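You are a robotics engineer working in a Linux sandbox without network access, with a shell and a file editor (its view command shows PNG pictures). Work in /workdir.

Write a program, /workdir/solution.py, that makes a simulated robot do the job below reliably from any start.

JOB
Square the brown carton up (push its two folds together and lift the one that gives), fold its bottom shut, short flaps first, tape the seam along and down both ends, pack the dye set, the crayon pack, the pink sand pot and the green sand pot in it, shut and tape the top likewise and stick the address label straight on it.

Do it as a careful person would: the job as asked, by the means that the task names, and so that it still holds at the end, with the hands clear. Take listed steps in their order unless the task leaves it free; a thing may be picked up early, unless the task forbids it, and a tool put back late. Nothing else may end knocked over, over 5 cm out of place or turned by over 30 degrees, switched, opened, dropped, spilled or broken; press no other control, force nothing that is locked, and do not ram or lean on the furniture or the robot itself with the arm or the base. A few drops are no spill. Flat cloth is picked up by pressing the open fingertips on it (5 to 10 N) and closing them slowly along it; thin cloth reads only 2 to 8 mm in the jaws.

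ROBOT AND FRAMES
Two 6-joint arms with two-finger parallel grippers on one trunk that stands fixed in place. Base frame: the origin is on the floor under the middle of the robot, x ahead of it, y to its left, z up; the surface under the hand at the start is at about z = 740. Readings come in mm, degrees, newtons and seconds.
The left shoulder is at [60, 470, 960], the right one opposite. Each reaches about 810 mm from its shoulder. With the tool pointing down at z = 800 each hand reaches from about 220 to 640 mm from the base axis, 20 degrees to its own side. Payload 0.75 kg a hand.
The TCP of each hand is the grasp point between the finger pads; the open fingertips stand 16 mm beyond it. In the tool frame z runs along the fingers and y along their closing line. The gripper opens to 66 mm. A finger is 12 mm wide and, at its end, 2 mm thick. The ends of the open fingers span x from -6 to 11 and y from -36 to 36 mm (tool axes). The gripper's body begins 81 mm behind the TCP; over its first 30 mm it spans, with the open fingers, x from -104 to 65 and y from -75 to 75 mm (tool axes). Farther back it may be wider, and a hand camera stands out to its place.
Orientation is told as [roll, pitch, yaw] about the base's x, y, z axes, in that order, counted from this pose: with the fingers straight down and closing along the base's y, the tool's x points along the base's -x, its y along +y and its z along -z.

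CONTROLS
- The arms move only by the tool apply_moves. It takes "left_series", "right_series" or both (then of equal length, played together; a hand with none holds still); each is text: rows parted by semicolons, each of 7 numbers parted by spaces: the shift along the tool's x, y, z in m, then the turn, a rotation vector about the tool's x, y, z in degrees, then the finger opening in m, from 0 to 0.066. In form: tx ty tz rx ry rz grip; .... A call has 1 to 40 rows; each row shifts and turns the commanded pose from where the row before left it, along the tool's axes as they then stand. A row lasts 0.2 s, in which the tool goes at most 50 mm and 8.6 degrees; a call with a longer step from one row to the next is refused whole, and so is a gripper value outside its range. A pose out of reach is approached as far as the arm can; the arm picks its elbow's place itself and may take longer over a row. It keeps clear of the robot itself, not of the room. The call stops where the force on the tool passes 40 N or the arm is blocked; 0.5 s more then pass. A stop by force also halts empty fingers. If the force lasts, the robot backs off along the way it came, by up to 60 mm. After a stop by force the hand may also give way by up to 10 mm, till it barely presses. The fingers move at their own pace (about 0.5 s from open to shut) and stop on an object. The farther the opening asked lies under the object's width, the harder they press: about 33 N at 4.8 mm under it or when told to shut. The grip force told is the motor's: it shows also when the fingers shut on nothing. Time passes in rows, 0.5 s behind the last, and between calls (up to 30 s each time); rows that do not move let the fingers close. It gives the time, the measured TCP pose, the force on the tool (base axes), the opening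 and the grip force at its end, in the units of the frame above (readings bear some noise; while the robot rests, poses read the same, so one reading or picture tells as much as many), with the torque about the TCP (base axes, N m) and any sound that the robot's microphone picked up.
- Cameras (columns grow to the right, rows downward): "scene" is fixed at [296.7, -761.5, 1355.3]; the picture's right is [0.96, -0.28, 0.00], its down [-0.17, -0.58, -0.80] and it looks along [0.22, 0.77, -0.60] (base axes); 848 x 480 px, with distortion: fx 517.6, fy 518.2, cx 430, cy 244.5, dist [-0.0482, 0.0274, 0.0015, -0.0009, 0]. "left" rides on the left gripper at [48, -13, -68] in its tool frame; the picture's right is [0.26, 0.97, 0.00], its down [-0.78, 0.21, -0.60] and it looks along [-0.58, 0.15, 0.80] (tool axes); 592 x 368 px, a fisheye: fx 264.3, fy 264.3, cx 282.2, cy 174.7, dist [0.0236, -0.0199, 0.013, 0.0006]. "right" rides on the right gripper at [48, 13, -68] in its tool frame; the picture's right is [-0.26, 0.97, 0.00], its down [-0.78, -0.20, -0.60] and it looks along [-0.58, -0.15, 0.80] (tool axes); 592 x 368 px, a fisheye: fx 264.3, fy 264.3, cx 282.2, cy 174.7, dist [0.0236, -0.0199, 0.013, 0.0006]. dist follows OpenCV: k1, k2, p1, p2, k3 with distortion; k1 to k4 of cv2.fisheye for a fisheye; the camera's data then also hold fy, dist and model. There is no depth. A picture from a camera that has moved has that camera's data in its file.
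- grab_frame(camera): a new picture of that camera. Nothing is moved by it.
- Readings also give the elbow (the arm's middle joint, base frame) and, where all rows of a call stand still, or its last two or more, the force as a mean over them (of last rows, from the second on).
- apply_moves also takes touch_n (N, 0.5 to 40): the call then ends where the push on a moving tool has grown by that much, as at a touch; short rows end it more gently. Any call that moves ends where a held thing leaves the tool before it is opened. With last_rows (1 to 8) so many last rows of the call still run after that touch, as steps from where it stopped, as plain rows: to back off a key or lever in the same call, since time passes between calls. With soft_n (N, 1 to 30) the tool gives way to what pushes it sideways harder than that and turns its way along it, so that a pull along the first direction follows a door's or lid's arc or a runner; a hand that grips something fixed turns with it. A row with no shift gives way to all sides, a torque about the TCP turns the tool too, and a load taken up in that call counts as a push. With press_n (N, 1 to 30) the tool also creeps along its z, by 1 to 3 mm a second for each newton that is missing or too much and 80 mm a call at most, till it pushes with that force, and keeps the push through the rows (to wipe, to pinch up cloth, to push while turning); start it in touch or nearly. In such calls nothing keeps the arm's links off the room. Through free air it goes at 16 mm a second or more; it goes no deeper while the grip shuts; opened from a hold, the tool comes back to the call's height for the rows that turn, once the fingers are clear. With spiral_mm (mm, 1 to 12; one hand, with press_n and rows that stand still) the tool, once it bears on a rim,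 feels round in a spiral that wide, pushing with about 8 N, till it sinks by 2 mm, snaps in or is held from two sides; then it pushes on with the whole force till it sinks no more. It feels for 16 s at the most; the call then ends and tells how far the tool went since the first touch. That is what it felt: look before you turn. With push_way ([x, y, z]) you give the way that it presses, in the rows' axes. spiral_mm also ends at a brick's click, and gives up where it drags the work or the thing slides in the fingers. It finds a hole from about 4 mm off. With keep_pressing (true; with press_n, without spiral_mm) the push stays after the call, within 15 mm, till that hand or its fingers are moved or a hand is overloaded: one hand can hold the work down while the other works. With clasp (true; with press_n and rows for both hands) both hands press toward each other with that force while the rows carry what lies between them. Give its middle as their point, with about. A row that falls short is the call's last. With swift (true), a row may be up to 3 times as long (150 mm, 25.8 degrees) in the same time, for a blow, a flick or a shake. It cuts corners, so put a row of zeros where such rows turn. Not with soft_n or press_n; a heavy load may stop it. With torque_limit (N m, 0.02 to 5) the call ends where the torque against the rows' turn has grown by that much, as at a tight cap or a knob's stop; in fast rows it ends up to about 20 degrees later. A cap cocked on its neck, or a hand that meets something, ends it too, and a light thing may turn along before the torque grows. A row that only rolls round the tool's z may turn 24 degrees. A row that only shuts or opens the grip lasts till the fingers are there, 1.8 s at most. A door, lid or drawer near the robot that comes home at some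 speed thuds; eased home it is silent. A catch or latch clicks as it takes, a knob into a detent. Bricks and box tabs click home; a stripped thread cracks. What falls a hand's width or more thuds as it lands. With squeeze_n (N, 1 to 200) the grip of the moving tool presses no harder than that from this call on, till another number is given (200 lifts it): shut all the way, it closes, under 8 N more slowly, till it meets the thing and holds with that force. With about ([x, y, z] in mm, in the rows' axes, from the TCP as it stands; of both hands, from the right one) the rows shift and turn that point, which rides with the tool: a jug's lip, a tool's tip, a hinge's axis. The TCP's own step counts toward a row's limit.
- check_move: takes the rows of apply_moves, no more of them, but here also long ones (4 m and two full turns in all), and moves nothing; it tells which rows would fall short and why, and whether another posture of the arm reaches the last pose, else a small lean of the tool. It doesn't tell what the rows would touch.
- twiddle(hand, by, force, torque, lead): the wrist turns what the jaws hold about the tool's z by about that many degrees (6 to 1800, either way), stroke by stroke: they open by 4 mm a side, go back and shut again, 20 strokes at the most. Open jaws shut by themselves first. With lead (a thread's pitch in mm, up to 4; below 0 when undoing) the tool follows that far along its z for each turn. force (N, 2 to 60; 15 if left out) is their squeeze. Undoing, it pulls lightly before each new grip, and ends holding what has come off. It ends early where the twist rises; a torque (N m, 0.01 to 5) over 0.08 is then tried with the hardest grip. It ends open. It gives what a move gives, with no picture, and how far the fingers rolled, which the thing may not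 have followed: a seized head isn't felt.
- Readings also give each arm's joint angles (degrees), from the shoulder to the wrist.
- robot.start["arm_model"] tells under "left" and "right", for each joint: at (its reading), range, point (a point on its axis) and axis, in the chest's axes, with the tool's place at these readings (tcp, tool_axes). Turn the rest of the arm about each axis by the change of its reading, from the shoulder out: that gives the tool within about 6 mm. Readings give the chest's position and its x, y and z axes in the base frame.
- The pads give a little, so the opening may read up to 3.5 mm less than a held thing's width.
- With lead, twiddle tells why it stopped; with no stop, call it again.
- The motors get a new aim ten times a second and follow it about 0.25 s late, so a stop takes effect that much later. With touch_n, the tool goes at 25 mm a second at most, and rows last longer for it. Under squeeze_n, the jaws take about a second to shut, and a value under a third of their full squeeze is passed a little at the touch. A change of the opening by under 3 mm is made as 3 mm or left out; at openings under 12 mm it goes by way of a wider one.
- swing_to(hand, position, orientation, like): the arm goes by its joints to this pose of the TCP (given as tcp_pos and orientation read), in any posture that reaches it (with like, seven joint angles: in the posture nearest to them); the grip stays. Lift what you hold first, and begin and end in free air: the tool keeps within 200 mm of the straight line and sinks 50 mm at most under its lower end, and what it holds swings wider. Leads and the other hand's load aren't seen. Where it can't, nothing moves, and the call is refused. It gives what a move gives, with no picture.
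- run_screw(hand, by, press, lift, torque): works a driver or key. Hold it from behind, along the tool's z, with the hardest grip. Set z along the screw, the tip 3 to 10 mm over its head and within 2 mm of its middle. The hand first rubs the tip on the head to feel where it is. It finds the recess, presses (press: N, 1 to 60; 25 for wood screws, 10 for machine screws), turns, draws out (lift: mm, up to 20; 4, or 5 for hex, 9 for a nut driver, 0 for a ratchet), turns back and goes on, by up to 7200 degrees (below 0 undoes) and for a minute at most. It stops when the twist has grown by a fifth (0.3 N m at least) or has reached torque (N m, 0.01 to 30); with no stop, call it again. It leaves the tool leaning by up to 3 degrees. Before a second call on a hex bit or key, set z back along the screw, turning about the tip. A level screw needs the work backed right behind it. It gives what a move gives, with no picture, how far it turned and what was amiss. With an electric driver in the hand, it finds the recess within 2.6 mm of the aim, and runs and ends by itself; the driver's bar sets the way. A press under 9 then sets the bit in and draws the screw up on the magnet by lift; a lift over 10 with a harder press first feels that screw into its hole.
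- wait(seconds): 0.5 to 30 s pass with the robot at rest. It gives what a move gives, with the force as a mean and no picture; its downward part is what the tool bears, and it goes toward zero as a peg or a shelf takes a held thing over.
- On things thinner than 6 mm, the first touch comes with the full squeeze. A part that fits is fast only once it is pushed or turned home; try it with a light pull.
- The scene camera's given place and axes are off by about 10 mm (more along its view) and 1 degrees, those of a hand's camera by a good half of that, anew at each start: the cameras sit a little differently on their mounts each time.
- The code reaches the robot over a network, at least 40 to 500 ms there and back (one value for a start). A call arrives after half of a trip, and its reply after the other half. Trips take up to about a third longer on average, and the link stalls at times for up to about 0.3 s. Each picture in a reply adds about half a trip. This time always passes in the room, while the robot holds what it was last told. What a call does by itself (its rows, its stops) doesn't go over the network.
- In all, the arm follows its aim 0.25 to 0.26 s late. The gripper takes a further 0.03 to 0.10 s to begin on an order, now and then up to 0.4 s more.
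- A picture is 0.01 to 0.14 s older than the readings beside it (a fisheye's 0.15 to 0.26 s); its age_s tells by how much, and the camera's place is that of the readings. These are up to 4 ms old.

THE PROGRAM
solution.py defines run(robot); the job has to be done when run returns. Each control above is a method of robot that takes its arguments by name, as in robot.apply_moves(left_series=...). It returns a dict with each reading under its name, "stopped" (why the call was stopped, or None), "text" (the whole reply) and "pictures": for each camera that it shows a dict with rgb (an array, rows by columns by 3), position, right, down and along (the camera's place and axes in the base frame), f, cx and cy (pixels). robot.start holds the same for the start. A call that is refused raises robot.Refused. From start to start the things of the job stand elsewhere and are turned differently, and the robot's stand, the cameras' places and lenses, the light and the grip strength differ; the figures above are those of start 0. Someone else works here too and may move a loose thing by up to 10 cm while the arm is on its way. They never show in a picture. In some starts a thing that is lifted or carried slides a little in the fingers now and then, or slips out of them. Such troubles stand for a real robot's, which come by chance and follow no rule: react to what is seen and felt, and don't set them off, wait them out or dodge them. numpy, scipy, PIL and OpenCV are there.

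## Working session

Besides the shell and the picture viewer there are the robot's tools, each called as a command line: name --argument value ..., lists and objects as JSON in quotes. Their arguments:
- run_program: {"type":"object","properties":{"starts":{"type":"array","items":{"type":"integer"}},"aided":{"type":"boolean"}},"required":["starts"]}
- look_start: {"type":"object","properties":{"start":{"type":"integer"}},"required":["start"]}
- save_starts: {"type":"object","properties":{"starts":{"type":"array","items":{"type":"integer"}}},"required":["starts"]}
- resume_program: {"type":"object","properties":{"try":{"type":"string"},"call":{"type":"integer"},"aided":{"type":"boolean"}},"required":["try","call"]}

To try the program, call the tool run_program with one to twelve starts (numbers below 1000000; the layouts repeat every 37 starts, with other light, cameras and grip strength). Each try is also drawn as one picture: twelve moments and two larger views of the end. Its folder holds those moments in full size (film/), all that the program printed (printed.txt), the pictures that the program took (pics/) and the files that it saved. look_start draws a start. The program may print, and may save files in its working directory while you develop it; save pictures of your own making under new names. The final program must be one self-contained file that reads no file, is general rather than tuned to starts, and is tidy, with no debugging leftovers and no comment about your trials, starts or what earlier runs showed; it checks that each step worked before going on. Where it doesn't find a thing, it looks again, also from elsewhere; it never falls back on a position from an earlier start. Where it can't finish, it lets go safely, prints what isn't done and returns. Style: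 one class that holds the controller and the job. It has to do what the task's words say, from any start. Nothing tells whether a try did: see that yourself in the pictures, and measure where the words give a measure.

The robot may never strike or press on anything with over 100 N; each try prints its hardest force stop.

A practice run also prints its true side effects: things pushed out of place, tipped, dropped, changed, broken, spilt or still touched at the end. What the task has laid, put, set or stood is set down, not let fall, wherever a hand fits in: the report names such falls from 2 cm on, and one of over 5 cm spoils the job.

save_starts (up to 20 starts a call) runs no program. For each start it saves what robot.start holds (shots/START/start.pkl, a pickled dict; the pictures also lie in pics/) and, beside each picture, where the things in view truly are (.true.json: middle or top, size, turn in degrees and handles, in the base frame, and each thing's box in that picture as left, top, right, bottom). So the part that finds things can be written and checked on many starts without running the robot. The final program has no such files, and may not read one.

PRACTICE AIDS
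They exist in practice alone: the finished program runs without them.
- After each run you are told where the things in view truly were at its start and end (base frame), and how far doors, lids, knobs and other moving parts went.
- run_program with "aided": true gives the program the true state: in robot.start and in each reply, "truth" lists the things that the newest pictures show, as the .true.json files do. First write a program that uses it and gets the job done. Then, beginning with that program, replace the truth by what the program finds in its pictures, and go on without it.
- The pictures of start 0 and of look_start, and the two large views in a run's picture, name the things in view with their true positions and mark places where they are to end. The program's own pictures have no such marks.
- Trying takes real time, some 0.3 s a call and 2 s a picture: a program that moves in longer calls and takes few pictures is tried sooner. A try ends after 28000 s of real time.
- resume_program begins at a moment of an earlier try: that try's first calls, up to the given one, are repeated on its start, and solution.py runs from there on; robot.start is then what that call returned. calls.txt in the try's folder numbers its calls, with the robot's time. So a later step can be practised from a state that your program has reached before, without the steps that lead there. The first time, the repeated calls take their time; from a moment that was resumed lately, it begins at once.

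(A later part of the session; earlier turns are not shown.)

```bash
cd /workdir && cat src/a_head.py src/b_geom.py src/c_init.py src/d_arm.py
```

```text
"""Makes up the carton, packs it, tapes it shut and labels it.

Lengths are in mm, angles in degrees, forces in N. A hand's pose is the place p of its fingertips and its axes R.
The carton's axes are a (along its seam, away from the left arm) and f (out of its back wall).
"""
from itertools import product

import cv2
import numpy as np
from scipy import sparse
from scipy.spatial.transform import Rotation

X, Y, Z = np.eye(3)
O = np.zeros(3)
HANDS = ("left", "right")
MIRROR = {"left": np.array([1., -1, 1]), "right": np.ones(3)}
SHOULDER = np.array([60., -470, 960])
TIP = 16                                                   # from the TCP to the fingertips
LIMITS = np.array([[-175, -104, 2, -175, -105, -175], [175, 70, 178, 175, 126, 175.]])
STIFFNESS = np.array([72., 300, 260, 70, 90, 9])           # of the joints, N m / rad
FRICTION = np.array([.12, .1, .45, .17, .23, .22])         # how far each joint trails its aim, the shoulder by its load
SAG = np.array([0, .145, .08, .28, .21, 0])                # how far each joint gives under the arm's weight, by its load
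BENT = 30                                                  # the elbow's angle near full stretch

TABLE = 740.
LONG, WIDE = 113.5, 78.5                                   # from the carton's middle to the outside of its walls
FLAP = 74
SEAM = -82                                                 # the bearing of the seam that suits the hands
RIM = {"bottom": 913.75, "top": 839.5, "open": 913.}       # height of the side that is up, once shut; of the open top flaps
GOODS = {"pink sand pot": (50, 50, 38), "green sand pot": (50, 50, 38), "dye set": (100, 50, 32), "crayon pack": (92, 52, 22)}
STOWED = {                                                 # u, v and height in the carton; the hand's lean along f, and its shift
    "crayon pack": (42, 16, 10, 1, 30, 28), "dye set": (-11, 13, 6, 1, 27, 28),
    "pink sand pot": (-7, 41, 37, 1, 12, 0), "green sand pot": (-7, -17, 37, -1, 12, 0)}
SIZES = {**GOODS, "flat carton": (374, 244, 13), "tape gun": (307, 125, 58), "label": (76, 114, 75)}
CELL = 5                                                   # of the grid on which things are searched for
COLOURS = {                                                # ranges of hue, saturation and brightness, the table's being 1
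    "pink": [(-42, -12, .18, 1, .55, 9)], "green": [(100, 145, .11, 1, .4, 9)], "purple": [(245, 290, .16, 1, .3, 9)],
    "orange": [(13, 28.5, .25, 1, .6, 9), (13, 35, .56, 1, 1.25, 9)], "brown": [(24, 44, .28, .85, .3, 1.45)],
    "red or orange": [(-8, 14, .3, 1, .35, 9), (0, 35, .53, 1, .3, 9)],
    "white": [(0, 360, 0, .14, 1.28, 9)], "grey": [(0, 360, 0, .055, .72, 1.22)], "dark": [(0, 360, 0, 1, 0, .5)]}


def vec(*v):
    return np.array(v, float)


def size(v):
    return float(np.linalg.norm(v))


def unit(v):
    return np.asarray(v, float) / np.linalg.norm(v, axis=-1, keepdims=True)


def sin(deg):
    return np.sin(np.radians(deg))


def cos(deg):
    return np.cos(np.radians(deg))


def wrap(deg, period=360):
    return (deg + period / 2) % period - period / 2


def turn(rotvec):
    """The matrix of a rotation vector in degrees."""
    return cv2.Rodrigues(np.radians(rotvec))[0]


def turn_of(R):
    return Rotation.from_matrix(R).as_rotvec(degrees=True)


def heading(deg):
    return vec(cos(deg), sin(deg), 0)


def bearing(v):
    return float(np.degrees(np.arctan2(v[1], v[0])))


def frame(z, x):
    """Tool axes with the fingers along z and the camera's side toward x."""
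    y = unit(np.cross(z, x))
    return np.column_stack([np.cross(y, unit(z)), y, unit(z)])


def lean(way, deg, side=1):
    """Fingers down, pointing deg toward way and closing across it; the camera trails (side 1) or leads (-1)."""
    return frame(sin(deg) * way - cos(deg) * Z, -side * (cos(deg) * way + sin(deg) * Z))


def goal(p=None, R=None, grip=None, push=None):
    """A waypoint of one hand; what is left out stays as it was."""
    return {k: v for k, v in dict(p=p, R=R, grip=grip, push=push).items() if v is not None}


def forward(hand, q):
    """Fingertips, tool axes, elbow and wrist at the joint angles q."""
    m = MIRROR[hand]
    R = turn(q[0] * Z) @ turn(q[1] * Y)
    elbow = SHOULDER + R @ vec(60, 0, 300)
    R = R @ turn(q[2] * Y)
    wrist = elbow + 300 * R[:, 2]
    R = R @ turn(q[3] * Z) @ turn(q[4] * Y) @ turn(q[5] * Z)
    return m * (wrist + (200 + TIP) * R[:, 2]), m[:, None] * R * m, m * elbow, m * wrist


def inverse(hand, p, R):
    """The joint angles for a pose, with the wrist bent down and bent up; none if it is out of reach."""
    m = MIRROR[hand]
    R = m[:, None] * R * m
    w = m * p - (200 + TIP) * R[:, 2] - SHOULDER
    upper, fore, d = np.hypot(60, 300), 300., size(w)
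    if not 50 < d < upper + fore - 1.5:
        return []
    crook = np.degrees(np.arctan2(60, 300))
    q1 = bearing(w)
    q2 = np.degrees(np.arccos(w[2] / d) - np.arccos((upper ** 2 + d ** 2 - fore ** 2) / (2 * upper * d))) - crook
    q3 = np.degrees(np.arccos((d ** 2 - upper ** 2 - fore ** 2) / (2 * upper * fore))) + crook
    W = (turn(q1 * Z) @ turn((q2 + q3) * Y)).T @ R
    q4, q5, q6 = bearing(W[:, 2]), np.degrees(np.arccos(np.clip(W[2, 2], -1, 1))), bearing((-W[2, 0], W[2, 1]))
    return [vec(q1, q2, q3, q4, q5, q6), vec(q1, q2, q3, wrap(q4 + 180), -q5, wrap(q6 + 180))]


def jacobian(hand, q, lever=O):
    """Shift (mm) of a point that rides with the hand, and turn of the tool (degrees), for a degree of each joint."""
    m = MIRROR[hand]
    p, R, elbow, wrist = forward(hand, q)
    fore = turn(q[0] * Z) @ turn((q[1] + q[2]) * Y)
    axes = vec(Z, fore[:, 1], fore[:, 1], fore[:, 2], fore @ turn(q[3] * Z) @ Y, m * R[:, 2]) * m * m[1]
    arms = p + R @ lever - vec(m * SHOULDER, m * SHOULDER, elbow, wrist, wrist, wrist)
    return np.vstack([np.radians(np.cross(axes, arms)).T, axes.T])


def spare(q):
    """How far the joints are from their nearest limit."""
    return min((q - LIMITS[0]).min(), (LIMITS[1] - q).min()) - 4


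def bend_of(view, angle):
    """The factor by which a fisheye stretches an angle (radians) off its axis."""
    return 1 + sum(k * angle ** (2 * i + 2) for i, k in enumerate(view["dist"]))


def pixels(view, lines):
    """Where sight lines, in the camera's axes, lie in its picture."""
    out = np.hypot(lines[..., 0], lines[..., 1]) + 1e-9
    angle = np.arctan2(out, lines[..., 2])
    return lines[..., :2] * (view["f"] * angle * bend_of(view, np.minimum(angle, 1.3)) / out)[..., None] + (view["cx"], view["cy"])


def sight_lines(view, points):
    flat = (points - (view["cx"], view["cy"])) / view["f"]
    angle = out = np.hypot(*flat.T) + 1e-9
    for _ in range(8):
        angle = out / bend_of(view, angle)
    return np.column_stack([flat * (np.sin(angle) / out)[:, None], np.cos(angle)])


def block(p, yaw, dims, **more):
    """A cuboid with the middle of its underside at p."""
    return dict(p=p, yaw=yaw, dims=vec(*dims), **more)


def corners(b, count=2):
    """Points of a block: its corners, or a finer grid."""
    grid = np.stack(np.meshgrid(*[np.linspace(-.5, .5, count)] * 2, (0, 1)), -1).reshape(-1, 3)
    return b["p"] + grid * b["dims"] @ turn(b["yaw"] * Z).T


def box(u0, u1, v0, v1, w0, w1):
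    return vec(*[(u, v, w) for u in (u0, u1) for v in (v0, v1) for w in (w0, w1)])


def drum(u, v, radius, w0, w1):
    return vec(*[(u + radius * cos(t), v + radius * sin(t), w) for t in range(0, 360, 20) for w in (w0, w1)])


def tube(slant, low, high):
    """The carton's four walls, about the middle of the back one."""
    ring = vec((112, 0), (-112, 0), (-112 - 150 * cos(slant), -155 * sin(slant)), (112 - 150 * cos(slant), -155 * sin(slant)))
    return vec(*[[(*ring[k], z) for k in (i - 1, i) for z in (low, high)] for i in range(4)])


def carton_parts(form, angle):
    """The carton from its middle on the table: lying or standing with walls aslant, or square with its long flaps raised."""
    if form == "lying":
        return (tube(angle, -122, 122) + (150 * cos(angle), 155 * sin(angle) + 2, 0))[..., [0, 2, 1]]
    if form == "standing":
        return tube(angle, 0, 246) + (0, 77, 0)
    high, inner = RIM[form] - TABLE, max(77 - FLAP * cos(angle), 0)
    return [np.vstack([box(-LONG, LONG, -WIDE, WIDE, 0, high), box(-109, 109, -inner, inner, high, high + FLAP * sin(angle))])]


def floor_grid(height):
    return np.stack(np.broadcast_arrays(np.arange(150, 800, CELL)[:, None], np.arange(-800, 620, CELL), height), -1)


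def gap(points, blocks):
    """How near the points come to the blocks; below 0, how far they lie within."""
    nearest = np.inf
    for b in blocks:
        out = np.abs((points - b["p"]) @ turn(b["yaw"] * Z) - b["dims"] * Z / 2) - b["dims"] / 2
        nearest = min(nearest, (np.linalg.norm(np.maximum(out, 0), axis=1) + np.minimum(out[:, :2].max(1), 0) * (out[:, 2] <= 0)).min())
    return nearest


def fingers(opening):
    """Points on the outside of the fingers, in the tool's axes."""
    return vec(*[(x, side * (opening / 2 + 2 + .38 * h), -h) for h in (0, 15, 30, 50, 75)
                 for x in (-6 - .29 * h, 11 + .23 * h) for side in (-1, 1)])


BODY = np.vstack([corners(block(vec(-8, 0, -125), 0, (55, 154, 30)), 4),       # the fingers' rail
                  corners(block(vec(45, 0, -115), 0, (40, 52, 25))),           # the hand's camera
                  corners(block(vec(-74, 0, -165), 0, (77, 60, 53)), 3)])      # the bracket opposite
GUN_AXES = lean(X, 37).T                                                       # of the held tape gun, in the tool's axes
ROLLER = vec(188, -32, 22)                                                     # from the fingertips, in the gun's axes
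LOOKS = {                                                                      # colour, its height, and convex parts that show it
    "pink sand pot": ("pink", 36, [drum(0, 0, 24, 0, 38)]),
    "green sand pot": ("green", 36, [drum(0, 0, 24, 0, 38)]),
    "dye set": ("purple", 30, [box(-50, 50, -25, 25, 0, 32)]),
    "crayon pack": ("orange", 20, [box(-46, 46, -26, 26, 0, 22)]),
    "flat carton": ("brown", 10, [box(-187, 187, -122, 122, 2, 10)]),
    "tape gun": ("red or orange", 48, [drum(30, 7.5, 55, 5, 53), box(-153, -33, -27.5, -6.5, 12, 46)]),
    "label": ("white", 75, [box(-38, 38, -57, 57, 75, 75)])}
DECK = block(vec(-125, 0, 0), 0, (600, 1400, 830))


class Packer:
    """The controller and the job."""

    def __init__(self, robot):
        self.robot, self.reply, self.heard = robot, robot.start, ""
        self.error = {h: np.zeros(12) for h in HANDS}          # joint offsets, then the camera's shift and turn
        self.trim = {h: np.zeros(6) for h in HANDS}
        self.lever = {h: O for h in HANDS}                     # where a push acts, in the tool's axes
        self.state = {h: dict(grip=66.) for h in HANDS}
        self.aim, self.unsure, self.things, self.grey = {}, set(), {}, {}
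        for h in HANDS:
            self.resync(h)

    # ------------------------------------------------------------------ arms

    def call(self, name, **args):
        reply = getattr(self.robot, name)(**args)
        if "left_tcp_pos" in reply:
            self.reply = reply
        self.heard += str(reply.get("heard", ""))
        return reply

    def read_joints(self, hand):
        return np.delete(vec(*self.reply[hand + "_joint angles"]), 2)

    def pose(self, hand):
        """Where the hand truly is, as far as the calibration knows."""
        return forward(hand, self.read_joints(hand) + self.error[hand][:6])[:2]

    def opening(self, hand):
        return self.reply[hand + "_grip_width"]

    def force(self, hand):
        return vec(*self.reply[hand + "_wrist_force"])

    def want(self, hand):
        return self.state[hand]["p"]

    def lack(self, hand):
        return size(self.pose(hand)[0] - self.want(hand))

    def resync(self, hand):
        """After a stop the arm's aim is only roughly known: it holds the hand where it stands."""
        q = self.read_joints(hand) + self.error[hand][:6]
        self.state[hand].update(zip("pR", forward(hand, q)), q=q, push=O, way=np.zeros(6))
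        self.trim[hand] = np.zeros(6)
        self.aim[hand] = self.aim_for(hand, self.state[hand])
        self.unsure.add(hand)

    def take_aim(self, hand):
        """In free air, tells the arm outright the aim that it is thought to have."""
        p, R = self.aim[hand]
        angles = Rotation.from_matrix(R * vec(-1, 1, -1)).as_euler("xyz", degrees=True)
        self.call("swing_to", hand=hand, position=p.tolist(), orientation=angles.tolist(), like=self.reply[hand + "_joint angles"])
        self.unsure.discard(hand)

    def solve(self, hand, p, R, near=None, bend=0):
        """Joint angles within the limits for a pose, nearest to near; bend picks the wrist's side. None if there are none."""
        near = self.state[hand]["q"] if near is None else near
        found = [q for q in inverse(hand, p, R) if spare(q) > 0 and q[4] * bend >= 0]
        return min(found, key=lambda q: np.abs(q - near)[3:].sum(), default=None)

    def follow(self, hand, p, R, near):
        """Joint angles for a pose that the arm comes to smoothly from near."""
        found = [near + wrap(q - near) for q in inverse(hand, p, R)]
        return min(found, key=lambda q: np.abs(q - near)[3:].sum(), default=None)

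    def line(self, hand, a, b, rows):
        """Joint angles along the straight way from state a to state b; the wrist rolls the way that its limits allow."""
        D = a["R"].T @ b["R"]
        axis = np.cross(Z, D[:, 2])
        swing = unit(axis) * np.degrees(np.arctan2(size(axis), D[2, 2])) if size(axis) > 1e-8 else O
        short = turn_of(turn(-swing) @ D)[2]
        for roll in (short, short - np.copysign(360, short))[:1 + (abs(short) > 60)]:
            path = [a["q"]]
            for t in np.arange(1, rows + 1) / rows:
                q = self.follow(hand, a["p"] + (b["p"] - a["p"]) * t, a["R"] @ turn(swing * t) @ turn(roll * t * Z), path[-1])
                if q is None or spare(q) < -2:
                    break
                path.append(q)
            else:
                return path
        return self.arc(hand, a, b, rows, 0)

    def steady(self, path):
        """Whether the wrist keeps away from its straight posture, where its joints would whirl."""
        return min(abs(q[4]) for q in path) > 10

    def arc(self, hand, a, b, rows, bend):
        """Joint angles along a way on which the wrist's joints turn evenly and the working point goes straight."""
        q = self.solve(hand, b["p"], b["R"], a["q"], bend)
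        if q is None:
            raise RuntimeError(f"the {hand} hand can't reach {np.round(b['p'])}")
        path, lever = np.linspace(a["q"], q, rows + 1), self.lever[hand]
        for q, point in zip(path[1:-1], np.linspace(a["p"] + a["R"] @ lever, b["p"] + b["R"] @ lever, rows + 1)[1:]):
            for _ in range(6):
                p, R = forward(hand, q)[:2]
                J = jacobian(hand, q, lever)[:3, :3]
                q[:3] += np.linalg.solve(J.T @ J + np.eye(3), J.T @ (point - p - R @ lever))
                q[2] = max(q[2], min(a["q"][2], path[-1][2], BENT))
        return list(path)

    def plan(self, paths, step=35., spin=7., fly=None):
        """The states of the hands row by row. With fly (the wrist's bend, or 0) the arms go by their joints."""
        paths = {h: p if isinstance(p, list) else [p] for h, p in paths.items()}
        states = {h: [self.state[h]] for h in paths}
        for i in range(max(map(len, paths.values()))):
            ends = {h: (states[h][-1], {**states[h][-1], **(p[i] if i < len(p) else {})}) for h, p in paths.items()}

            straight = {h: fly is None and self.steady(self.line(h, *ends[h], 8)) for h in paths}

            def route(h, n):
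                return self.line(h, *ends[h], n) if straight[h] else self.arc(h, *ends[h], n, fly or 0)

            rows = 1
            for h, (a, b) in ends.items():
                qs = route(h, 8)
                poses = [forward(h, q)[:2] for q in qs]
                rows = max(rows, size(b["push"] - a["push"]) / 5, np.abs(np.diff(qs, axis=0)).max() * 8 / (2 * spin),
                           *(8 * max(size(p1 - p0) / step, size(turn_of(R0.T @ R1)) / spin)
                             for (p0, R0), (p1, R1) in zip(poses, poses[1:])))
            rows = int(np.ceil(rows - 1e-3))
            for h, (a, b) in ends.items():
                for k, q in enumerate(route(h, rows)[1:], 1):
                    last = states[h][-1]
                    states[h].append(dict(zip("pR", forward(h, q)), q=q, grip=b["grip"],
                                          push=a["push"] + (b["push"] - a["push"]) * k / rows,
                                          way=np.clip(last["way"] + (q - last["q"]) / .12, -1, 1)))
        return {h: s[1:] for h, s in states.items()}

    def aim_for(self, hand, state):
        """The aim that brings the soft, offset joints to a state and makes the hand push as it says."""
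        load = jacobian(hand, state["q"], -130 * Z)[2]
        q = state["q"] - self.error[hand][:6] + self.trim[hand] + SAG * load + state["way"] * FRICTION * vec(1, abs(load[1]), 1, 1, 1, 1)
        if state["push"].any():
            torque = np.degrees(jacobian(hand, state["q"], self.lever[hand])[:3].T @ state["push"])
            q = q + np.degrees(torque / 1000 / STIFFNESS)
        p, R = forward(hand, q)[:2]
        return p - TIP * R[:, 2], R

    def move(self, left=None, right=None, step=35., spin=7., fly=None, hold=0, **options):
        """Takes the hands through their waypoints. Tells whether a touch ended the move; any other stop is an error."""
        states = self.plan({h: p for h, p in zip(HANDS, (left, right)) if p is not None}, step, spin, fly)
        rows, last = [], dict(self.aim)
        for now in zip(*(s + s[-1:] * hold for s in states.values())):
            now = dict(zip(states, now))
            aims = {h: self.aim_for(h, s) for h, s in now.items()}
            steps = {h: (p - last[h][0], turn_of(last[h][1].T @ R)) for h, (p, R) in aims.items()}
            parts = 1 + int(max(max(size(d) / 49, size(r) / 8.4) for d, r in steps.values()))
            for t in np.arange(1, parts + 1) / parts:
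                rows.append({h: (last[h][0] + d * t, last[h][1] @ turn(r * t), now[h]) for h, (d, r) in steps.items()})
            last.update(aims)
        for first in range(0, len(rows), 40):
            series = {}
            for h in states:
                text = []
                for p, R, self.state[h] in (row[h] for row in rows[first:first + 40]):
                    p0, R0 = self.aim[h]
                    numbers = (*R0.T @ (p - p0) / 1000, *turn_of(R0.T @ R), self.state[h]["grip"] / 1000)
                    text.append(" ".join(f"{v:.6f}" for v in numbers))
                    self.aim[h] = p, R
                series[h + "_series"] = ";".join(text)
            reply = self.call("apply_moves", **series, **options)
            short = [k for k in reply if "out of reach" in k]
            if reply["stopped"] or short:
                for h in states:
                    self.resync(h)
                if short or "touch_n" not in options:
                    raise RuntimeError(f"an arm was stopped: {reply['stopped'] or short[0]}")
                return True
        return False

    def go(self, hand, *path, **options):
        return self.move(**{hand: list(path)}, **options)

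    def wait_for(self, done, seconds):
        for _ in range(int(seconds / 1.5)):
            if done():
                break
            self.call("wait", seconds=1.2)
        return done()

    def settle(self, *hands, tolerance=1.5):
        """Takes up what the hands, in free air, still lack of their places."""
        weight = vec(1, 1, 1, 3, 3, 3)
        for _ in range(3):
            off = [h for h in hands if self.lack(h) > tolerance]
            if not off:
                break
            for h in off:
                (p, R), state = self.pose(h), self.state[h]
                J = jacobian(h, state["q"]) * weight[:, None]
                lack = np.linalg.solve(J.T @ J + np.eye(6), J.T @ (np.r_[state["p"] - p, turn_of(state["R"] @ R.T)] * weight))
                big = np.abs(lack) > .08
                self.trim[h] = np.clip(self.trim[h] + lack * big, -1.5, 1.5)
                state["way"] = np.where(big, np.sign(lack), state["way"])
            self.move(**{h: goal() for h in off}, hold=1)
            tolerance += .7

    def reaches(self, hand, p, R, bend=0):
        """Whether the hand gets to a pose with its elbow still bent and its wrist off the robot's deck."""
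        q = self.solve(hand, p, R, bend=bend)
        if q is None or q[2] < BENT:
            return False
        wrist = forward(hand, q)[3]
        return gap(p + BODY @ R.T, [DECK]) > 18 and (wrist[0] > 215 or wrist[2] > 885)

    def fly(self, left=None, right=None, over=None, bend=1, **options):
        """Takes hands far through free air: up to the height over, across, and down to their goals."""
        goals = {h: g for h, g in zip(HANDS, (left, right)) if g is not None}
        path = {h: [g] for h, g in goals.items()}
        if over:
            for h, g in goals.items():
                self.trim[h] = np.zeros(6)
                path[h] = [self.raised(h, self.state[h], over), self.raised(h, g, over), g]
            self.move(**{h: goal(p[0]["p"], p[0]["R"], push=O) for h, p in path.items()}, fly=0)
            path = {h: p[1:] for h, p in path.items()}
            for h in sorted(self.unsure & set(goals)):
                self.take_aim(h)
        self.move(**path, fly=bend, **options)

    def raised(self, hand, pose, height):
        """A pose lifted to a height, and drawn toward the shoulder as far as the arm needs."""
        p = vec(*pose["p"][:2], max(pose["p"][2], height))
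        wrist = p - (200 + TIP) * pose["R"][:, 2] - MIRROR[hand] * SHOULDER
        excess = size(wrist[:2]) - np.sqrt(597 ** 2 - wrist[2] ** 2)
        if excess > 0 and p[2] > pose["p"][2]:
            p[:2] -= unit(wrist[:2]) * excess
        return {**pose, "p": p}
```

```bash
cd /workdir && cat src/e_sight.py src/f_find.py
```

```text
    # ------------------------------------------------------------------ cameras

    def look(self, hand):
        """Takes a picture with a resting hand's camera."""
        picture = self.call("grab_frame", camera=hand)["pictures"][hand]
        q = self.read_joints(hand)
        p, R = forward(hand, q)[:2]
        axes = np.column_stack([picture[k] for k in ("right", "down", "along")])
        return dict(picture, hand=hand, q=q, opening=self.opening(hand), mount=(R.T @ (picture["position"] - p), R.T @ axes))

    def camera(self, view):
        """The calibrated place and axes of the camera that took a picture."""
        error = self.error[view["hand"]]
        p, R = forward(view["hand"], view["q"] + error[:6] + view.get("play", 0))[:2]
        return p + R @ (view["mount"][0] + error[6:9]), R @ turn(error[9:]) @ view["mount"][1]

    def facing(self, hand, p, target, side):
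        """A waypoint at p, or as near as the hand gets, from which its camera, on the side with that bearing, sees target."""
        for _ in range(20):
            R = frame(target - p, heading(side)) @ turn(18 * Y)
            if self.reaches(hand, p, R, 1):
                break
            p = p + .12 * (self.rest(hand)["p"] - p) * (1, 1, 0)
        return goal(p, R, 66)

    def rest(self, hand):
        return goal(MIRROR[hand] * vec(400, -330, 1000), lean(X, 5), 66)

    def survey(self):
        """Circles both hands over the table and photographs it from many postures."""
        views = []
        for k, side in enumerate((50, -30, 20, -70, -10, 40, -55, 70)):
            out = vec(70 * cos(45 * k), 140 * sin(45 * k), 90 * (k % 2))
            self.fly(self.facing("left", vec(360, 200, 945) + out, vec(450, 110 + out[1] / 2, TABLE), 180 + side),
                     self.facing("right", vec(360, -300, 945) + out, vec(450, -280 + out[1] / 2, TABLE), 180 - side),
                     over=None if k else 1000, hold=2)
            views += map(self.look, HANDS)
        return views

    def matches(self, views):
        """The sight lines, in the cameras' axes, of the spots that two pictures have in common, and those pictures' numbers."""
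        sift, spots, found = cv2.SIFT_create(1200, contrastThreshold=.02), [], []
        for view in views:
            grey = cv2.cvtColor(view["rgb"], cv2.COLOR_RGB2GRAY)
            lit = cv2.blur(grey, (9, 9)) > .4 * np.percentile(grey, 75)
            points, marks = sift.detectAndCompute(grey, cv2.erode(np.uint8(lit), np.ones((5, 5))))
            lines = sight_lines(view, vec(*[k.pt for k in points]) - .25)
            origin, axes = self.camera(view)
            spots.append((origin, lines, lines @ axes.T, np.sqrt(marks / marks.sum(1, keepdims=True))))
        for i, (origin_i, own_i, lines_i, marks_i) in enumerate(spots):
            for j, (origin_j, own_j, lines_j, marks_j) in enumerate(spots[:i]):
                base = unit(origin_j - origin_i)
                possible = (abs(unit(np.cross(lines_i, base)) @ lines_j.T) < .2) & ((lines_i @ base)[:, None] > lines_j @ base - .1)
                unlike = np.sqrt(np.maximum(2 - 2 * possible * (marks_i @ marks_j.T), 0))
                best, (first, second) = unlike.argmin(1), np.partition(unlike, 1, axis=1)[:, :2].T
                good = (first < np.minimum(.72 * second, .45)) & (unlike.argmin(0)[best] == np.arange(len(best)))
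                found.append((own_i[good], own_j[best[good]], np.tile([i, j], (good.sum(), 1))))
        return [np.vstack(column) for column in zip(*found)]

    def calibrate(self, views):
        """Finds the joints' offsets and the cameras' mounts with which the pictures' sight lines meet, those of the table on it."""
        def misses(a, b, base):
            """By how many pixels two sight lines miss each other, and how high over the first camera they come nearest."""
            na, nb, across = np.cross(base, a), np.cross(base, b), np.cross(a, b)
            return np.stack([views[0]["f"] * (na * b).sum(1) / np.sqrt((na ** 2 + nb ** 2).sum(1)),
                             a[:, 2] * (nb * across).sum(1) / ((across ** 2).sum(1) + 1e-6)])

        own_a, own_b, pairs = self.matches(views)
        n, e = len(views), 1e-4
        x, effect = np.zeros(24 + 6 * n), np.zeros((6 * n, 24 + 6 * n))
        prior = 1 / np.r_[[1.5, 1, 1, 2.5, 2.5, 2.5, 5, 5, 5, .5, .5, .5] * 2, [.08] * 6 * n] ** 2
        for i, view in enumerate(views):
            rows, k = slice(6 * i, 6 * i + 6), 12 * HANDS.index(view["hand"])
            effect[rows, k:k + 6] = effect[rows, 24 + 6 * i:30 + 6 * i] = jacobian(view["hand"], view["q"], view["mount"][0])
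            effect[rows, k + 6:k + 12] = np.kron(np.eye(2), forward(view["hand"], view["q"])[1])
        cells = np.repeat(np.arange(2 * len(pairs)), 12), np.tile((6 * pairs[:, :, None] + np.arange(6)).ravel(), 2)
        for scale in (20, 15, 10, 7, 5, 4, 3, 2, 1.5, 1, 1, 1, 1, 1, 1):
            origins, axes = (np.array(v)[pairs] for v in zip(*map(self.camera, views)))
            a, b = np.einsum("nij,nj->ni", axes[:, 0], own_a), np.einsum("nij,nj->ni", axes[:, 1], own_b)
            base = origins[:, 1] - origins[:, 0]
            off = misses(a, b, base)
            shift, turn_a, turn_b = (np.stack([(misses(*nudged(e * d)) - off) / e for d in np.eye(3)], -1) for nudged in (
                lambda d: (a, b, base + d), lambda d: (a @ turn(d).T, b, base), lambda d: (a, b @ turn(d).T, base)))
            off[1] += origins[:, 0, 2] - TABLE
            weight = np.tile(1 / (1 + (off[0] / scale) ** 2) / scale, (2, 1))
            weight[1] *= (scale < 3) * (abs(off[1]) < 5) * (abs((a * b).sum(1)) < .98) / (1 + (off[1] / 2 / scale) ** 2)
            slopes = np.dstack([vec(O, Z)[:, None] - shift, turn_a, shift, turn_b]) * weight[..., None]
            J = sparse.csr_matrix((slopes.ravel(), cells), (off.size, 6 * n))
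            x -= np.linalg.solve(effect.T @ (J.T @ J @ effect) + np.diag(prior), effect.T @ (J.T @ (weight * off).ravel()) + prior * x)
            self.error = dict(zip(HANDS, x[:24].reshape(2, 12).copy()))
            for view, play in zip(views, x[24:].reshape(n, 6).copy()):
                view["play"] = play
        for hand in HANDS:
            self.resync(hand)
        self.check(np.mean(abs(off[0]) < 1.5) > .5, "the pictures of the table don't agree")

    # ------------------------------------------------------------------ finding things

    def balance(self, views):
        """Takes the table's grey as the measure of each camera's colours."""
        for hand in HANDS:
            seen = np.vstack([self.sample(v, v["rgb"], floor_grid(TABLE)[30:75, 40:220]).reshape(-1, 3) for v in views if v["hand"] == hand])
            top = seen.max(1)
            self.grey[hand] = np.median(seen[(top > .6 * np.percentile(top, 75)) & (np.ptp(seen, axis=1) < .22 * top)], axis=0)

    def sample(self, view, image, points):
        origin, axes = self.camera(view)
        return cv2.remap(image, np.float32(pixels(view, (points - origin) @ axes)), None, cv2.INTER_LINEAR)

    def evidence(self, view, colour):
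        """A picture of 1 where it shows the colour, of -1 where it shows another, and of 0 where it tells nothing."""
        rgb = cv2.GaussianBlur(np.float32(view["rgb"] / self.grey[view["hand"]]), (3, 3), .7)
        hue, strength, light = cv2.split(cv2.cvtColor(rgb, cv2.COLOR_RGB2HSV))

        def shows(name):
            return np.any([((hue - h0) % 360 <= h1 - h0) & (s0 <= strength) & (strength <= s1) & (v0 <= light) & (light <= v1)
                           for h0, h1, s0, s1, v0, v1 in COLOURS[name]], axis=0)

        own = cv2.morphologyEx(np.uint8(shows(colour)), cv2.MORPH_CLOSE, np.ones((3, 3)))
        return np.float32(np.where(own, 1, np.where(shows("dark") | shows("white"), 0, -1)))

    def plan_view(self, views, colour, height):
        """What the pictures tell of a colour at each place over the table."""
        layers = np.array([self.sample(v, self.evidence(v, colour), floor_grid(height)) for v in views])
        return layers.sum(0) / (abs(layers).sum(0) + .5)

    def fit(self, views, colour, shape, guess, steps):
        """Varies the numbers of a shape, a list of convex parts, till its outline covers the colour best in all pictures.

        Gives the numbers and the share, from -1 to 1, by which the pictures agree inside that outline.
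        """
        points, sights = np.vstack(shape(*guess)), []
        middle, radius = (points.min(0) + points.max(0)) / 2, size(np.ptp(points, axis=0)) / 2 + 30
        for view in views:
            origin, axes = self.camera(view)
            axes, half = frame(middle - origin, axes[:, 0]), np.tan(np.arcsin(min(radius / size(middle - origin), .88)))
            lines = np.stack(np.broadcast_arrays(*np.meshgrid(*[np.linspace(-half, half, 201)] * 2), 1), -1)
            sights.append((origin, axes, half, self.sample(view, self.evidence(view, colour), origin + lines @ axes.T)))

        def covered(numbers):
            parts, inside = shape(*numbers), []
            for origin, axes, half, seen in sights:
                mask = np.zeros((201, 201), np.uint8)
                for part in parts:
                    P = (part - origin) @ axes
                    cv2.fillConvexPoly(mask, cv2.convexHull(np.int32(1600 * (P[:, :2] / np.maximum(P[:, 2:], 5) / half + 1))), 1, shift=4)
                inside.append(seen[mask > 0])
            return np.concatenate(inside)

        best, score = vec(*guess), covered(guess).sum()
        moves = np.diag(steps)[np.nonzero(steps)]
        for scale in (4, 2, 1, .5, .25):
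            for _ in range(12):
                before = score
                for move in np.vstack([moves, -moves]) * scale:
                    tried = covered(best + move).sum()
                    if tried > score:
                        best, score = best + move, tried
                if score == before:
                    break
        inside = covered(best)
        return best, score / (abs(inside).sum() + .1 * len(inside) / len(views) + 1)

    def locate(self, views, name, within=np.inf):
        """Searches for a thing, within a distance of where it was. Notes and gives it as a block, or gives None."""
        colour, height, parts = LOOKS[name]

        def shape(x, y, yaw):
            return [vec(x, y, TABLE) + part @ turn(yaw * Z).T for part in parts]

        seen, places, tries = self.plan_view(views, colour, TABLE + height), floor_grid(TABLE).reshape(-1, 3), []
        near = np.linalg.norm(places - self.things.get(name, {"p": O})["p"], axis=1) < within
        for yaw in range(0, 360, 10):
            mask = np.zeros((101, 101), np.float32)
            for part in shape(0, 0, yaw):
                cv2.fillConvexPoly(mask, cv2.convexHull(np.int32(part[:, 1::-1] / CELL + 50.5)), 1)
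            match = cv2.filter2D(seen, -1, 1.7 * mask - .7 * cv2.dilate(mask, np.ones((7, 7))), borderType=cv2.BORDER_CONSTANT).ravel()[near]
            tries.append((match.max(), *places[near][match.argmax(), :2], yaw))
        (x, y, yaw), share = self.fit(views, colour, shape, max(tries)[1:], (2, 2, 0 if "pot" in name else 2))
        if share < .35:
            return None
        yaw = wrap(yaw) if name == "tape gun" else wrap(yaw + 60, 180) - 60 if name == "flat carton" else wrap(yaw + 90, 180) - 90
        self.things[name] = block(vec(x, y, TABLE), yaw, SIZES[name])
        return self.things[name]

    def search(self, hand, name):
        """Looks for a thing from high over the hand's half of the table."""
        views, m = [], MIRROR[hand]
        for y, side in ((-450, 150), (-280, 200), (-130, 230)):
            self.fly(**{hand: self.facing(hand, m * vec(330, y, 1050), m * vec(440, y, TABLE), m[1] * side)}, over=1040, hold=2)
            views.append(self.look(hand))
        thing = self.locate(views, name)
        self.check(thing, f"the {name} isn't to be seen")
        return thing

    def hover(self, hand, name, pose, over):
        """Takes a hand to its waypoint pose(thing) over a thing, anew till it sees the thing still there. Gives the thing."""
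        for _ in range(4):
            before = self.things[name]
            self.fly(**{**{h: self.rest(h) for h in HANDS if not self.state[h]["push"].any()}, hand: pose(before)}, over=over, hold=2)
            thing = self.locate([self.look(hand)], name, 130) or self.search(hand, name)
            if size(pose(thing)["p"] - self.want(hand)) < 12:
                self.go(hand, pose(thing))
                self.settle(hand)
                return thing
        raise RuntimeError(f"the {name} doesn't keep its place")

    def find_carton(self, form, angle):
        """Looks at the carton from both ends and corrects its place. Gives the angle of its walls or of its long flaps."""
        def shape(x, y, yaw, angle):
            return [vec(x, y, TABLE) + part @ turn(yaw * Z).T for part in carton_parts(form, angle)]

        points, views = np.vstack(shape(*self.middle[:2], self.yaw, angle)), []
        top = points[:, 2].max()
        centre = vec(*points.mean(0)[:2], top - 70)
        for aside in (-50, 20):
            self.fly(*[self.facing(h, centre + vec(aside, 190 * k, 170), centre, 180 - 45 * k) for h, k in zip(HANDS, (1, -1))], over=top + 60, hold=2)
            views += map(self.look, HANDS)
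            (x, y, yaw, angle), share = self.fit(views, "brown", shape, (*self.middle[:2], self.yaw, angle), (2, 2, 1, 2))
            if share > .7:
                break
        self.check(share > .6, "the carton isn't where and as it should be")
        self.set_carton(vec(x, y), yaw)
        return angle

    def table_edges(self, views):
        """The x of the table's front edge and the y of its left edge."""
        seen, grid = self.plan_view(views, "grey", TABLE), floor_grid(TABLE)
        front = np.cumsum(np.percentile(seen[:, 100:210], 70, axis=1)[:60]).argmin()
        left = 200 + np.cumsum(np.percentile(seen[front + 4:front + 50], 70, axis=0)[200:]).argmax()
        return grid[front, left, :2]
```

```bash
cd /workdir && cat src/g_carton.py src/h_tape.py
```

```text
    # ------------------------------------------------------------------ the carton

    def set_carton(self, middle, yaw):
        self.middle, self.yaw = vec(*middle[:2], 0), yaw
        self.a, self.f = heading(yaw), heading(yaw + 90)

    def spot(self, u, v, z):
        return self.middle + u * self.a + v * self.f + z * Z

    def drag(self, place):
        """Slides the flat carton toward a place under the fingertips, those of both hands if they reach it."""
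        flat = self.things["flat carton"]

        def on(hand, t, lift, push=0):
            swing, k = by * (t - .5), 1 if hand == "right" else -1
            p = flat["p"] + t * (place["p"] - flat["p"]) + k * spread * heading(swing - 90) + (10 + lift) * Z
            return goal(p, lean(heading(swing + 55 * k), 20), 66, -push * Z)

        hands, by = HANDS, np.clip(place["yaw"] - flat["yaw"], -45, 45)
        spread = 97 / max(abs(cos(flat["yaw"] + by / 2)), .65)
        if not all(self.reaches("left", g["p"], g["R"]) for g in (on("left", t, 0) for t in (0, .5, 1))):
            hands, spread = HANDS[1:], 0
        self.fly(*[on(h, 0, 60) if h in hands else self.rest(h) for h in HANDS], over=900)
        self.move(**{h: [on(h, 0, 12), on(h, 0, 0, 3), on(h, 0, 0, 7)] for h in hands}, step=8, hold=1)
        self.move(**{h: [on(h, t, 0, 7) for t in (.25, .5, .75, 1)] for h in hands}, step=10, spin=3, hold=2)
        self.move(**{h: [on(h, 1, 15), on(h, 1, 80)] for h in hands}, step=15)
        flat.update(p=place["p"], yaw=flat["yaw"] + by)

    def square_up(self):
        """Pushes the two folds together, lifts the right one and holds the walls upright till their creases have set."""
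        a, near, far = self.a, self.spot(-110, 0, TABLE), self.spot(260, 0, TABLE)
        self.fly(goal(near - 10 * a + 55 * Z, lean(a, 30), 66), goal(far + 12 * a + 55 * Z, lean(-a, 42), 66), over=880)
        self.move(goal(near - 8 * a + 16 * Z), goal(far + 10 * a + 18 * Z), step=12)
        self.settle(*HANDS, tolerance=2.5)
        self.move(goal(near - 7 * a + Z), goal(far + 9 * a + 2 * Z), step=4)
        near[2], far[2] = self.pose("left")[0][2], self.pose("right")[0][2]
        self.check(max(near[2], far[2]) < TABLE + 9, "the fingers aren't on the table beside the folds")
        self.state["right"]["way"] = np.zeros(6)
        self.move([goal(near - 4 * a, push=-10 * Z), goal(push=8 * a - 10 * Z), goal(push=14 * a - 10 * Z)],
                  [goal(far + Z / 2), goal(push=-10 * a), goal(push=-20 * a)], step=4)

        def fold(angle, **more):
            return goal(far + 150 * ((cos(angle) - 1) * a + sin(angle) * Z) - 3 * a - 7 * Z, **more)

        self.go("right", fold(12), step=4)
        self.move([goal(push=12 * a - 10 * Z), goal(push=8 * a - 8 * Z)], [fold(20, push=-13 * a), fold(30, push=-8 * a)], step=8)
        self.move(goal(push=6 * a - 3 * Z), [fold(40, push=-6 * a - 2 * Z), fold(50, push=-5 * a - 2 * Z)], step=10)
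        self.go("left", goal(near + 2 * a + 11 * Z, lean(a, 52), push=4 * a), spin=4)
        self.move(goal(near - 6 * a + 11 * Z), [fold(t) for t in np.linspace(58, 95, 5)], step=12)
        self.call("wait", seconds=10)
        self.go("right", *[fold(t, push=O) for t in np.linspace(87, 30, 6)], goal(fold(30)["p"] + 30 * a), step=15)
        self.move([goal(near - 20 * a + 40 * Z, push=O), goal(near - 50 * a + 200 * Z, lean(a, 30))],
                  [goal(), goal(fold(30)["p"] + 50 * a + 150 * Z)])

    def stand_up(self, slant, middle, yaw):
        """Takes the open carton by its back bottom flap and stands it, bottom up, with its back wall where that will stay."""
        a, f, height = self.a, self.f, 5 + 150 * sin(slant)
        edge = self.spot(150 * cos(slant) - 50, -124, TABLE + height)

        def pitched(deg, swing=0):
            return turn(swing * Z) @ frame(cos(deg) * f - sin(deg) * Z, a) @ turn(-26 * Y)

        first = next((deg for deg in (35, 42) if self.reaches("right", edge, pitched(deg))), 49)
        self.fly(right=goal(edge + 7 * f + 80 * Z, pitched(first), 66), over=edge[2] + 110)
        self.go("right", goal(edge + 7 * f + 14 * Z), goal(edge + 28 * f), step=14)
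        start = edge + 34 * f + (first - 9) * Z
        self.go("right", goal(start, grip=0), step=8, hold=2)
        self.check(1 < self.opening("right") < 8, "the flap of the open carton isn't in the fingers")
        swing = yaw - self.yaw
        self.set_carton(middle, yaw)
        end, path = self.spot(-50, WIDE - 2, 0), []
        for t in np.linspace(.13, 1, 6):
            tip = 90 * t ** .7
            p = start + (end - start) * t
            p[2] = TABLE + 222 * sin(tip) + (start[2] - TABLE) * cos(tip) + 4
            path.append(goal(p, pitched(first + (90 - first) * t, swing * t)))
        self.go("right", *path, goal(end + 960 * Z), step=15, spin=4)
        self.go("right", goal(grip=40), hold=1)
        self.go("right", goal(self.spot(10, WIDE - 2, 1018), lean(-self.a, 38)))

    def pinch(self, hand, u, v, rim, tilt, grip=50):
        """Holds a standing long flap, leaning to the hand's own side."""
        R = lean(self.a if hand == "left" else -self.a, tilt)
        p = self.spot(u, v * (WIDE - 2), rim + 45)
        self.fly(**{hand: goal(p + 60 * Z, R, grip)}, over=rim + 105)
        self.go(hand, goal(p), step=20)
        self.go(hand, goal(grip=0), hold=1)
        self.check(1 < self.opening(hand) < 8, "a long flap isn't in the fingers")

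    def unpinch(self, hand):
        self.go(hand, goal(grip=40, push=O), hold=1)
        self.go(hand, goal(self.want(hand) + 55 * Z))

    def on_flap(self, end, rim, angle, along=44, off=5, push=0):
        """A waypoint off the outside of the short flap at the left (-1) or right end, folded by an angle."""
        outside = cos(angle) * end * self.a + sin(angle) * Z
        p = self.spot(end * (110 - along * sin(angle)), 30, rim - 7 + along * cos(angle))
        return goal(p + off * outside, push=-push * outside)

    def lock_square(self, shift):
        """Carries the slanting walls against two fingers, which square them, and folds the first flap between the long ones."""
        rim = RIM["bottom"]
        self.pinch("right", 20, 1, rim, 30, 32)
        self.set_carton(self.middle - shift * self.a, self.yaw)
        self.fly(goal(self.on_flap(-1, rim, 0, 105, 36)["p"], lean(self.a, 50), 48), over=rim + 105)
        self.go("left", self.on_flap(-1, rim, 0, 58, 30), step=20)
        self.move(self.on_flap(-1, rim, 0, 58, 10), goal(self.want("right") - shift * self.a), step=8)
        self.go("left", *[self.on_flap(-1, rim, t, 58 - t / 8) for t in (0, 25, 50, 75, 95)], step=8)
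        self.call("wait", seconds=4)
        self.go("left", self.on_flap(-1, rim, 55, 52, 12), self.on_flap(-1, rim, 10, 110), step=20)

    def fold_short(self, hand, rim):
        """Folds the short flap on the hand's side well past level and holds it there till its crease has set."""
        end = -1 if hand == "left" else 1
        R = lean(self.f, 10)
        self.fly(**{hand: goal(self.on_flap(end, rim, 0, 105, 36)["p"], R, 0)}, over=rim + 105)
        self.go(hand, self.on_flap(end, rim, 0, 58, 36), step=20)
        self.go(hand, *[self.on_flap(end, rim, t, max(44, 58 - t / 7), push=t / 30) for t in (0, 25, 55, 85, 115, 140, 158)], step=8)
        self.call("wait", seconds=9)
        self.check(self.lack(hand) < 12, "a short flap doesn't fold")
        self.go(hand, self.on_flap(end, rim, 130), self.on_flap(end, rim, 100), self.on_flap(end, rim, 60, 50, 15),
                self.on_flap(end, rim, 20, 110), step=20)

    def fold_long(self, rim):
        """Folds both long flaps, each against the other hand's hold, and leaves the left hand pressing across the seam."""
        a, f = self.a, self.f
        sweep = ((0, 54, 3), (22, 50, 5), (38, 36, 3), (45, 18, 1), (46, 3, 0))
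        self.pinch("right", -15, -1, rim, 38)
        self.go("right", goal(push=2 * f - 6 * Z))
        back = self.spot(-80, 77, rim - 2)
        self.fly(goal(back + 35 * f + 105 * Z, lean(a, 48), 0), over=rim + 105)
        self.go("left", goal(back + 32 * f + 55 * Z), step=20)
        self.go("left", *[goal(back - d * f + z * Z, push=-n * f - (5 - n) * Z) for d, z, n in sweep], step=8)
        self.wait_for(lambda: self.lack("left") < 20, 9)
        self.check(self.lack("left") < 20, "the back flap doesn't fold")
        self.go("left", goal(back - 40 * f + 2 * Z, lean(a, 24)), goal(push=-18 * Z))
        self.unpinch("right")
        front = self.spot(-15, -77, rim - 2)
        self.go("right", goal(front - 35 * f + 98 * Z, grip=0), goal(front - 30 * f + 55 * Z), step=20)
        self.move([goal(push=-18 * Z - .6 * n * f) for _, _, n in sweep],
                  [goal(front + d * f + z * Z, push=n * f - (5 - n) * Z) for d, z, n in sweep], step=8)
        self.go("right", goal(push=-10 * Z))
        self.call("wait", seconds=6)
        self.check(self.lack("right") < 20, "the front flap doesn't fold")
        self.go("right", goal(self.want("right") + 60 * Z, push=O), goal(self.spot(60, -150, rim + 150)))
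        self.go("left", goal(self.want("left") + 65 * Z, push=O), step=15)

    def hold_shut(self, rim):
        """Presses both long flaps down with the left hand's open fingers, one on each side of the seam."""
        p = self.spot(-80, 0, rim)
        self.fly(goal(p + 68 * Z, lean(self.a, 24), 66), over=rim + 60)
        self.settle("left")
        self.go("left", goal(p + 2 * Z, push=-8 * Z), goal(push=-16 * Z), step=10)
        self.check(abs(self.pose("left")[0][2] - rim) < 12, "the long flaps aren't down")

    def shut(self, side):
        """Folds one side of the carton shut, short flaps first."""
        rim = RIM[side]
        self.pinch("left", -70, 1, rim, 45)
        if self.opening("right") < 8:
            self.unpinch("right")
        self.fold_short("right", rim)
        self.pinch("right", 62, 1, rim, 38)
        self.unpinch("left")
        self.fold_short("left", rim)
        self.unpinch("right")
        self.fold_long(rim)

    # ------------------------------------------------------------------ the tape

    def take_gun(self):
        """Takes the tape gun by its handle so that the butt rests against the hand; lays it down again if it slides."""
        def over(gun, lift=75):
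            along = heading(gun["yaw"])
            return goal(gun["p"] - 42 * along - 17 * np.cross(Z, along) + (5 + lift) * Z, lean(along, 28), 50)

        for _ in range(4):
            p = over(self.hover("right", "tape gun", over, 900), 0)["p"]
            self.go("right", goal(p), step=15)
            self.go("right", goal(grip=0), hold=1)
            self.check(17 < self.opening("right") < 27, "the tape gun isn't in the fingers")
            self.gun_axes, self.lever["right"] = GUN_AXES, GUN_AXES @ ROLLER
            self.go("right", goal(p + 150 * Z, push=3 * Z), step=15, hold=2)
            if self.gun_sits():
                return
            self.put_gun()
        raise RuntimeError("the tape gun keeps sliding in the fingers")

    def gun_sits(self):
        self.sight_gun()
        return 17 < self.opening("right") < 27

    def put_gun(self):
        """Lays the tape gun where it lay at first."""
        G = turn(self.gun_home["yaw"] * Z)
        R = G @ self.gun_axes.T
        p = self.gun_home["p"] + G @ vec(141, -50, 28) - R @ self.lever["right"]
        self.fly(right=goal(p + 170 * Z, R), step=25, spin=5)
        self.go("right", goal(p + 40 * Z), step=20)
        self.go("right", goal(p + Z, push=O), step=6)
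        self.go("right", goal(grip=50), hold=1)
        self.lever["right"] = O
        self.go("right", goal(p + 110 * Z))

    def gun_at(self, u, z, pitch, push=O, v=0):
        """A waypoint with the roller's axis over the seam's line and the gun pitched down from a."""
        along, side = cos(pitch) * self.a - sin(pitch) * Z, np.cross(self.a, Z)
        R = np.column_stack([along, np.cross(side, along), side]) @ self.gun_axes.T
        return goal(self.spot(u, v, z) - R @ self.lever["right"], R, push=push + 2 * Z)

    def dab(self, u, z, pitch, way):
        """Presses the roller on harder and harder till the tape is heard to take. Gives how far in it was aimed."""
        self.heard = ""
        for depth in range(0, 17, 2):
            self.go("right", self.gun_at(u + depth * way @ self.a, z + depth * way[2], pitch, min(depth, 4) * way), step=4)
            if "rip" in self.heard:
                break
        self.check("rip" in self.heard, "the tape doesn't take")
        return depth

    def top_pitch(self, u, rim):
        """The gun's pitch on the top: clear of the left hand, but with the wrist well bent."""
        for pitch in range(104 if u > 50 else 116, 90, -2):
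            q = self.solve("right", *map(self.gun_at(u, rim + 12, pitch).get, "pR"), bend=1)
            if q is not None and q[4] > 24 and -110 < q[3] < 0:
                break
        return pitch

    def tape_half(self, rim):
        """Tapes the right end wall and the seam from there past its middle, while the left hand holds the carton."""
        at, pitch = self.gun_at, self.top_pitch(103, rim)
        self.fly(right=at(205, rim + 45, 152), bend=-1, step=25, spin=5, hold=2)
        self.check(self.gun_sits(), "the tape gun has slid in the fingers")
        self.move(goal(push=3 * self.a - 16 * Z), [at(165, rim - 26, 158), at(138, rim - 30, 158)], step=14)
        self.settle("right")
        self.dab(128, rim - 30, 158, -self.a)
        self.move(goal(push=-16 * Z), [at(150, rim - 25, 158), at(152, rim + 30, 150)], step=12)
        self.fly(right=at(130, rim + 42, pitch), spin=5, hold=2)
        self.check(self.gun_sits(), "the tape gun has slid in the fingers")
        self.go("right", at(103, rim + 36, pitch), at(103, rim + 22, pitch), step=8)
        self.settle("right")
        height = rim + 14 - self.dab(103, rim + 14, pitch, -Z)
        for u in (72, 42, 12, -18):
            self.heard, pitch = "", self.top_pitch(u, rim)
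            self.go("right", at(u, height, pitch, -4 * Z, 3), step=6)
            self.check("rip" in self.heard, "the tape doesn't run")
        self.heard = ""
        self.go("right", at(-16, rim + 45, pitch), step=10)
        self.fly(right=at(-6, rim + 52, 154), bend=-1, spin=5)
        self.fly(right=at(205, rim + 70, 154), bend=-1, spin=5, hold=2)
        self.sight_gun()
        self.check("snap" in self.heard, "the tape isn't cut")

    def spin_carton(self, rim, by):
        """Turns the carton clockwise where it stands, in strokes with two opposite corners between the open fingers."""
        def both(yaw, side, off, z, push=0):
            corner = LONG * heading(yaw) + side * WIDE * heading(yaw + 90)
            out = heading(yaw + side * 45)
            return [goal(self.middle + k * (corner + (off - 25) * out) + z * Z, turn(18 * out) @ lean(-k * out, 13), 66, -push * k * out)
                    for k in (-1, 1)]

        end, path = self.yaw - by, []
        while self.yaw > end + .5:
            top, side = max((wrap(self.yaw + 35 * k + 112, 180) - 112, k) for k in (-1, 1))
            first = top - 35 * side
            last = first - min(self.yaw - end, top + 136)
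            if not path:
                self.fly(*both(first, side, 25, rim + 35), over=rim + 35)
            path = [both(yaw - 35 * side, side, 30, rim + 35) for yaw in (-100, -70, -45) if path and yaw < top]
            path += [both(first, side, 20, rim + 25), both(first, side, 18, rim - 28), both(first, side, 0, rim - 28, 4)]
            path += [both(yaw, side, 0, rim - 28, 4) for yaw in np.linspace(first, last, 7)[1:]]
            path += [both(last, side, 18, rim - 28), both(last, side, 22, rim + 30)]
            self.move(*map(list, zip(*path)), step=14, spin=4)
            self.set_carton(self.middle, self.yaw + last - first)
        self.set_carton(self.middle, wrap(self.yaw + 90, 180) - 90)

    def tape(self, side):
        """Tapes the seam and both ends in two overlapping strips."""
        rim = RIM[side]
        for half in (0, 1):
            self.find_carton(side, 25 * (1 - half))
            by = self.yaw - SEAM + 180 * half
            if by > 8:
                self.spin_carton(rim, by)
                self.find_carton(side, 25 * (1 - half))
            self.hold_shut(rim)
            self.take_gun()
            self.tape_half(rim)
            self.put_gun()
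            self.go("left", goal(self.want("left") + 60 * Z, push=O), step=15)
```

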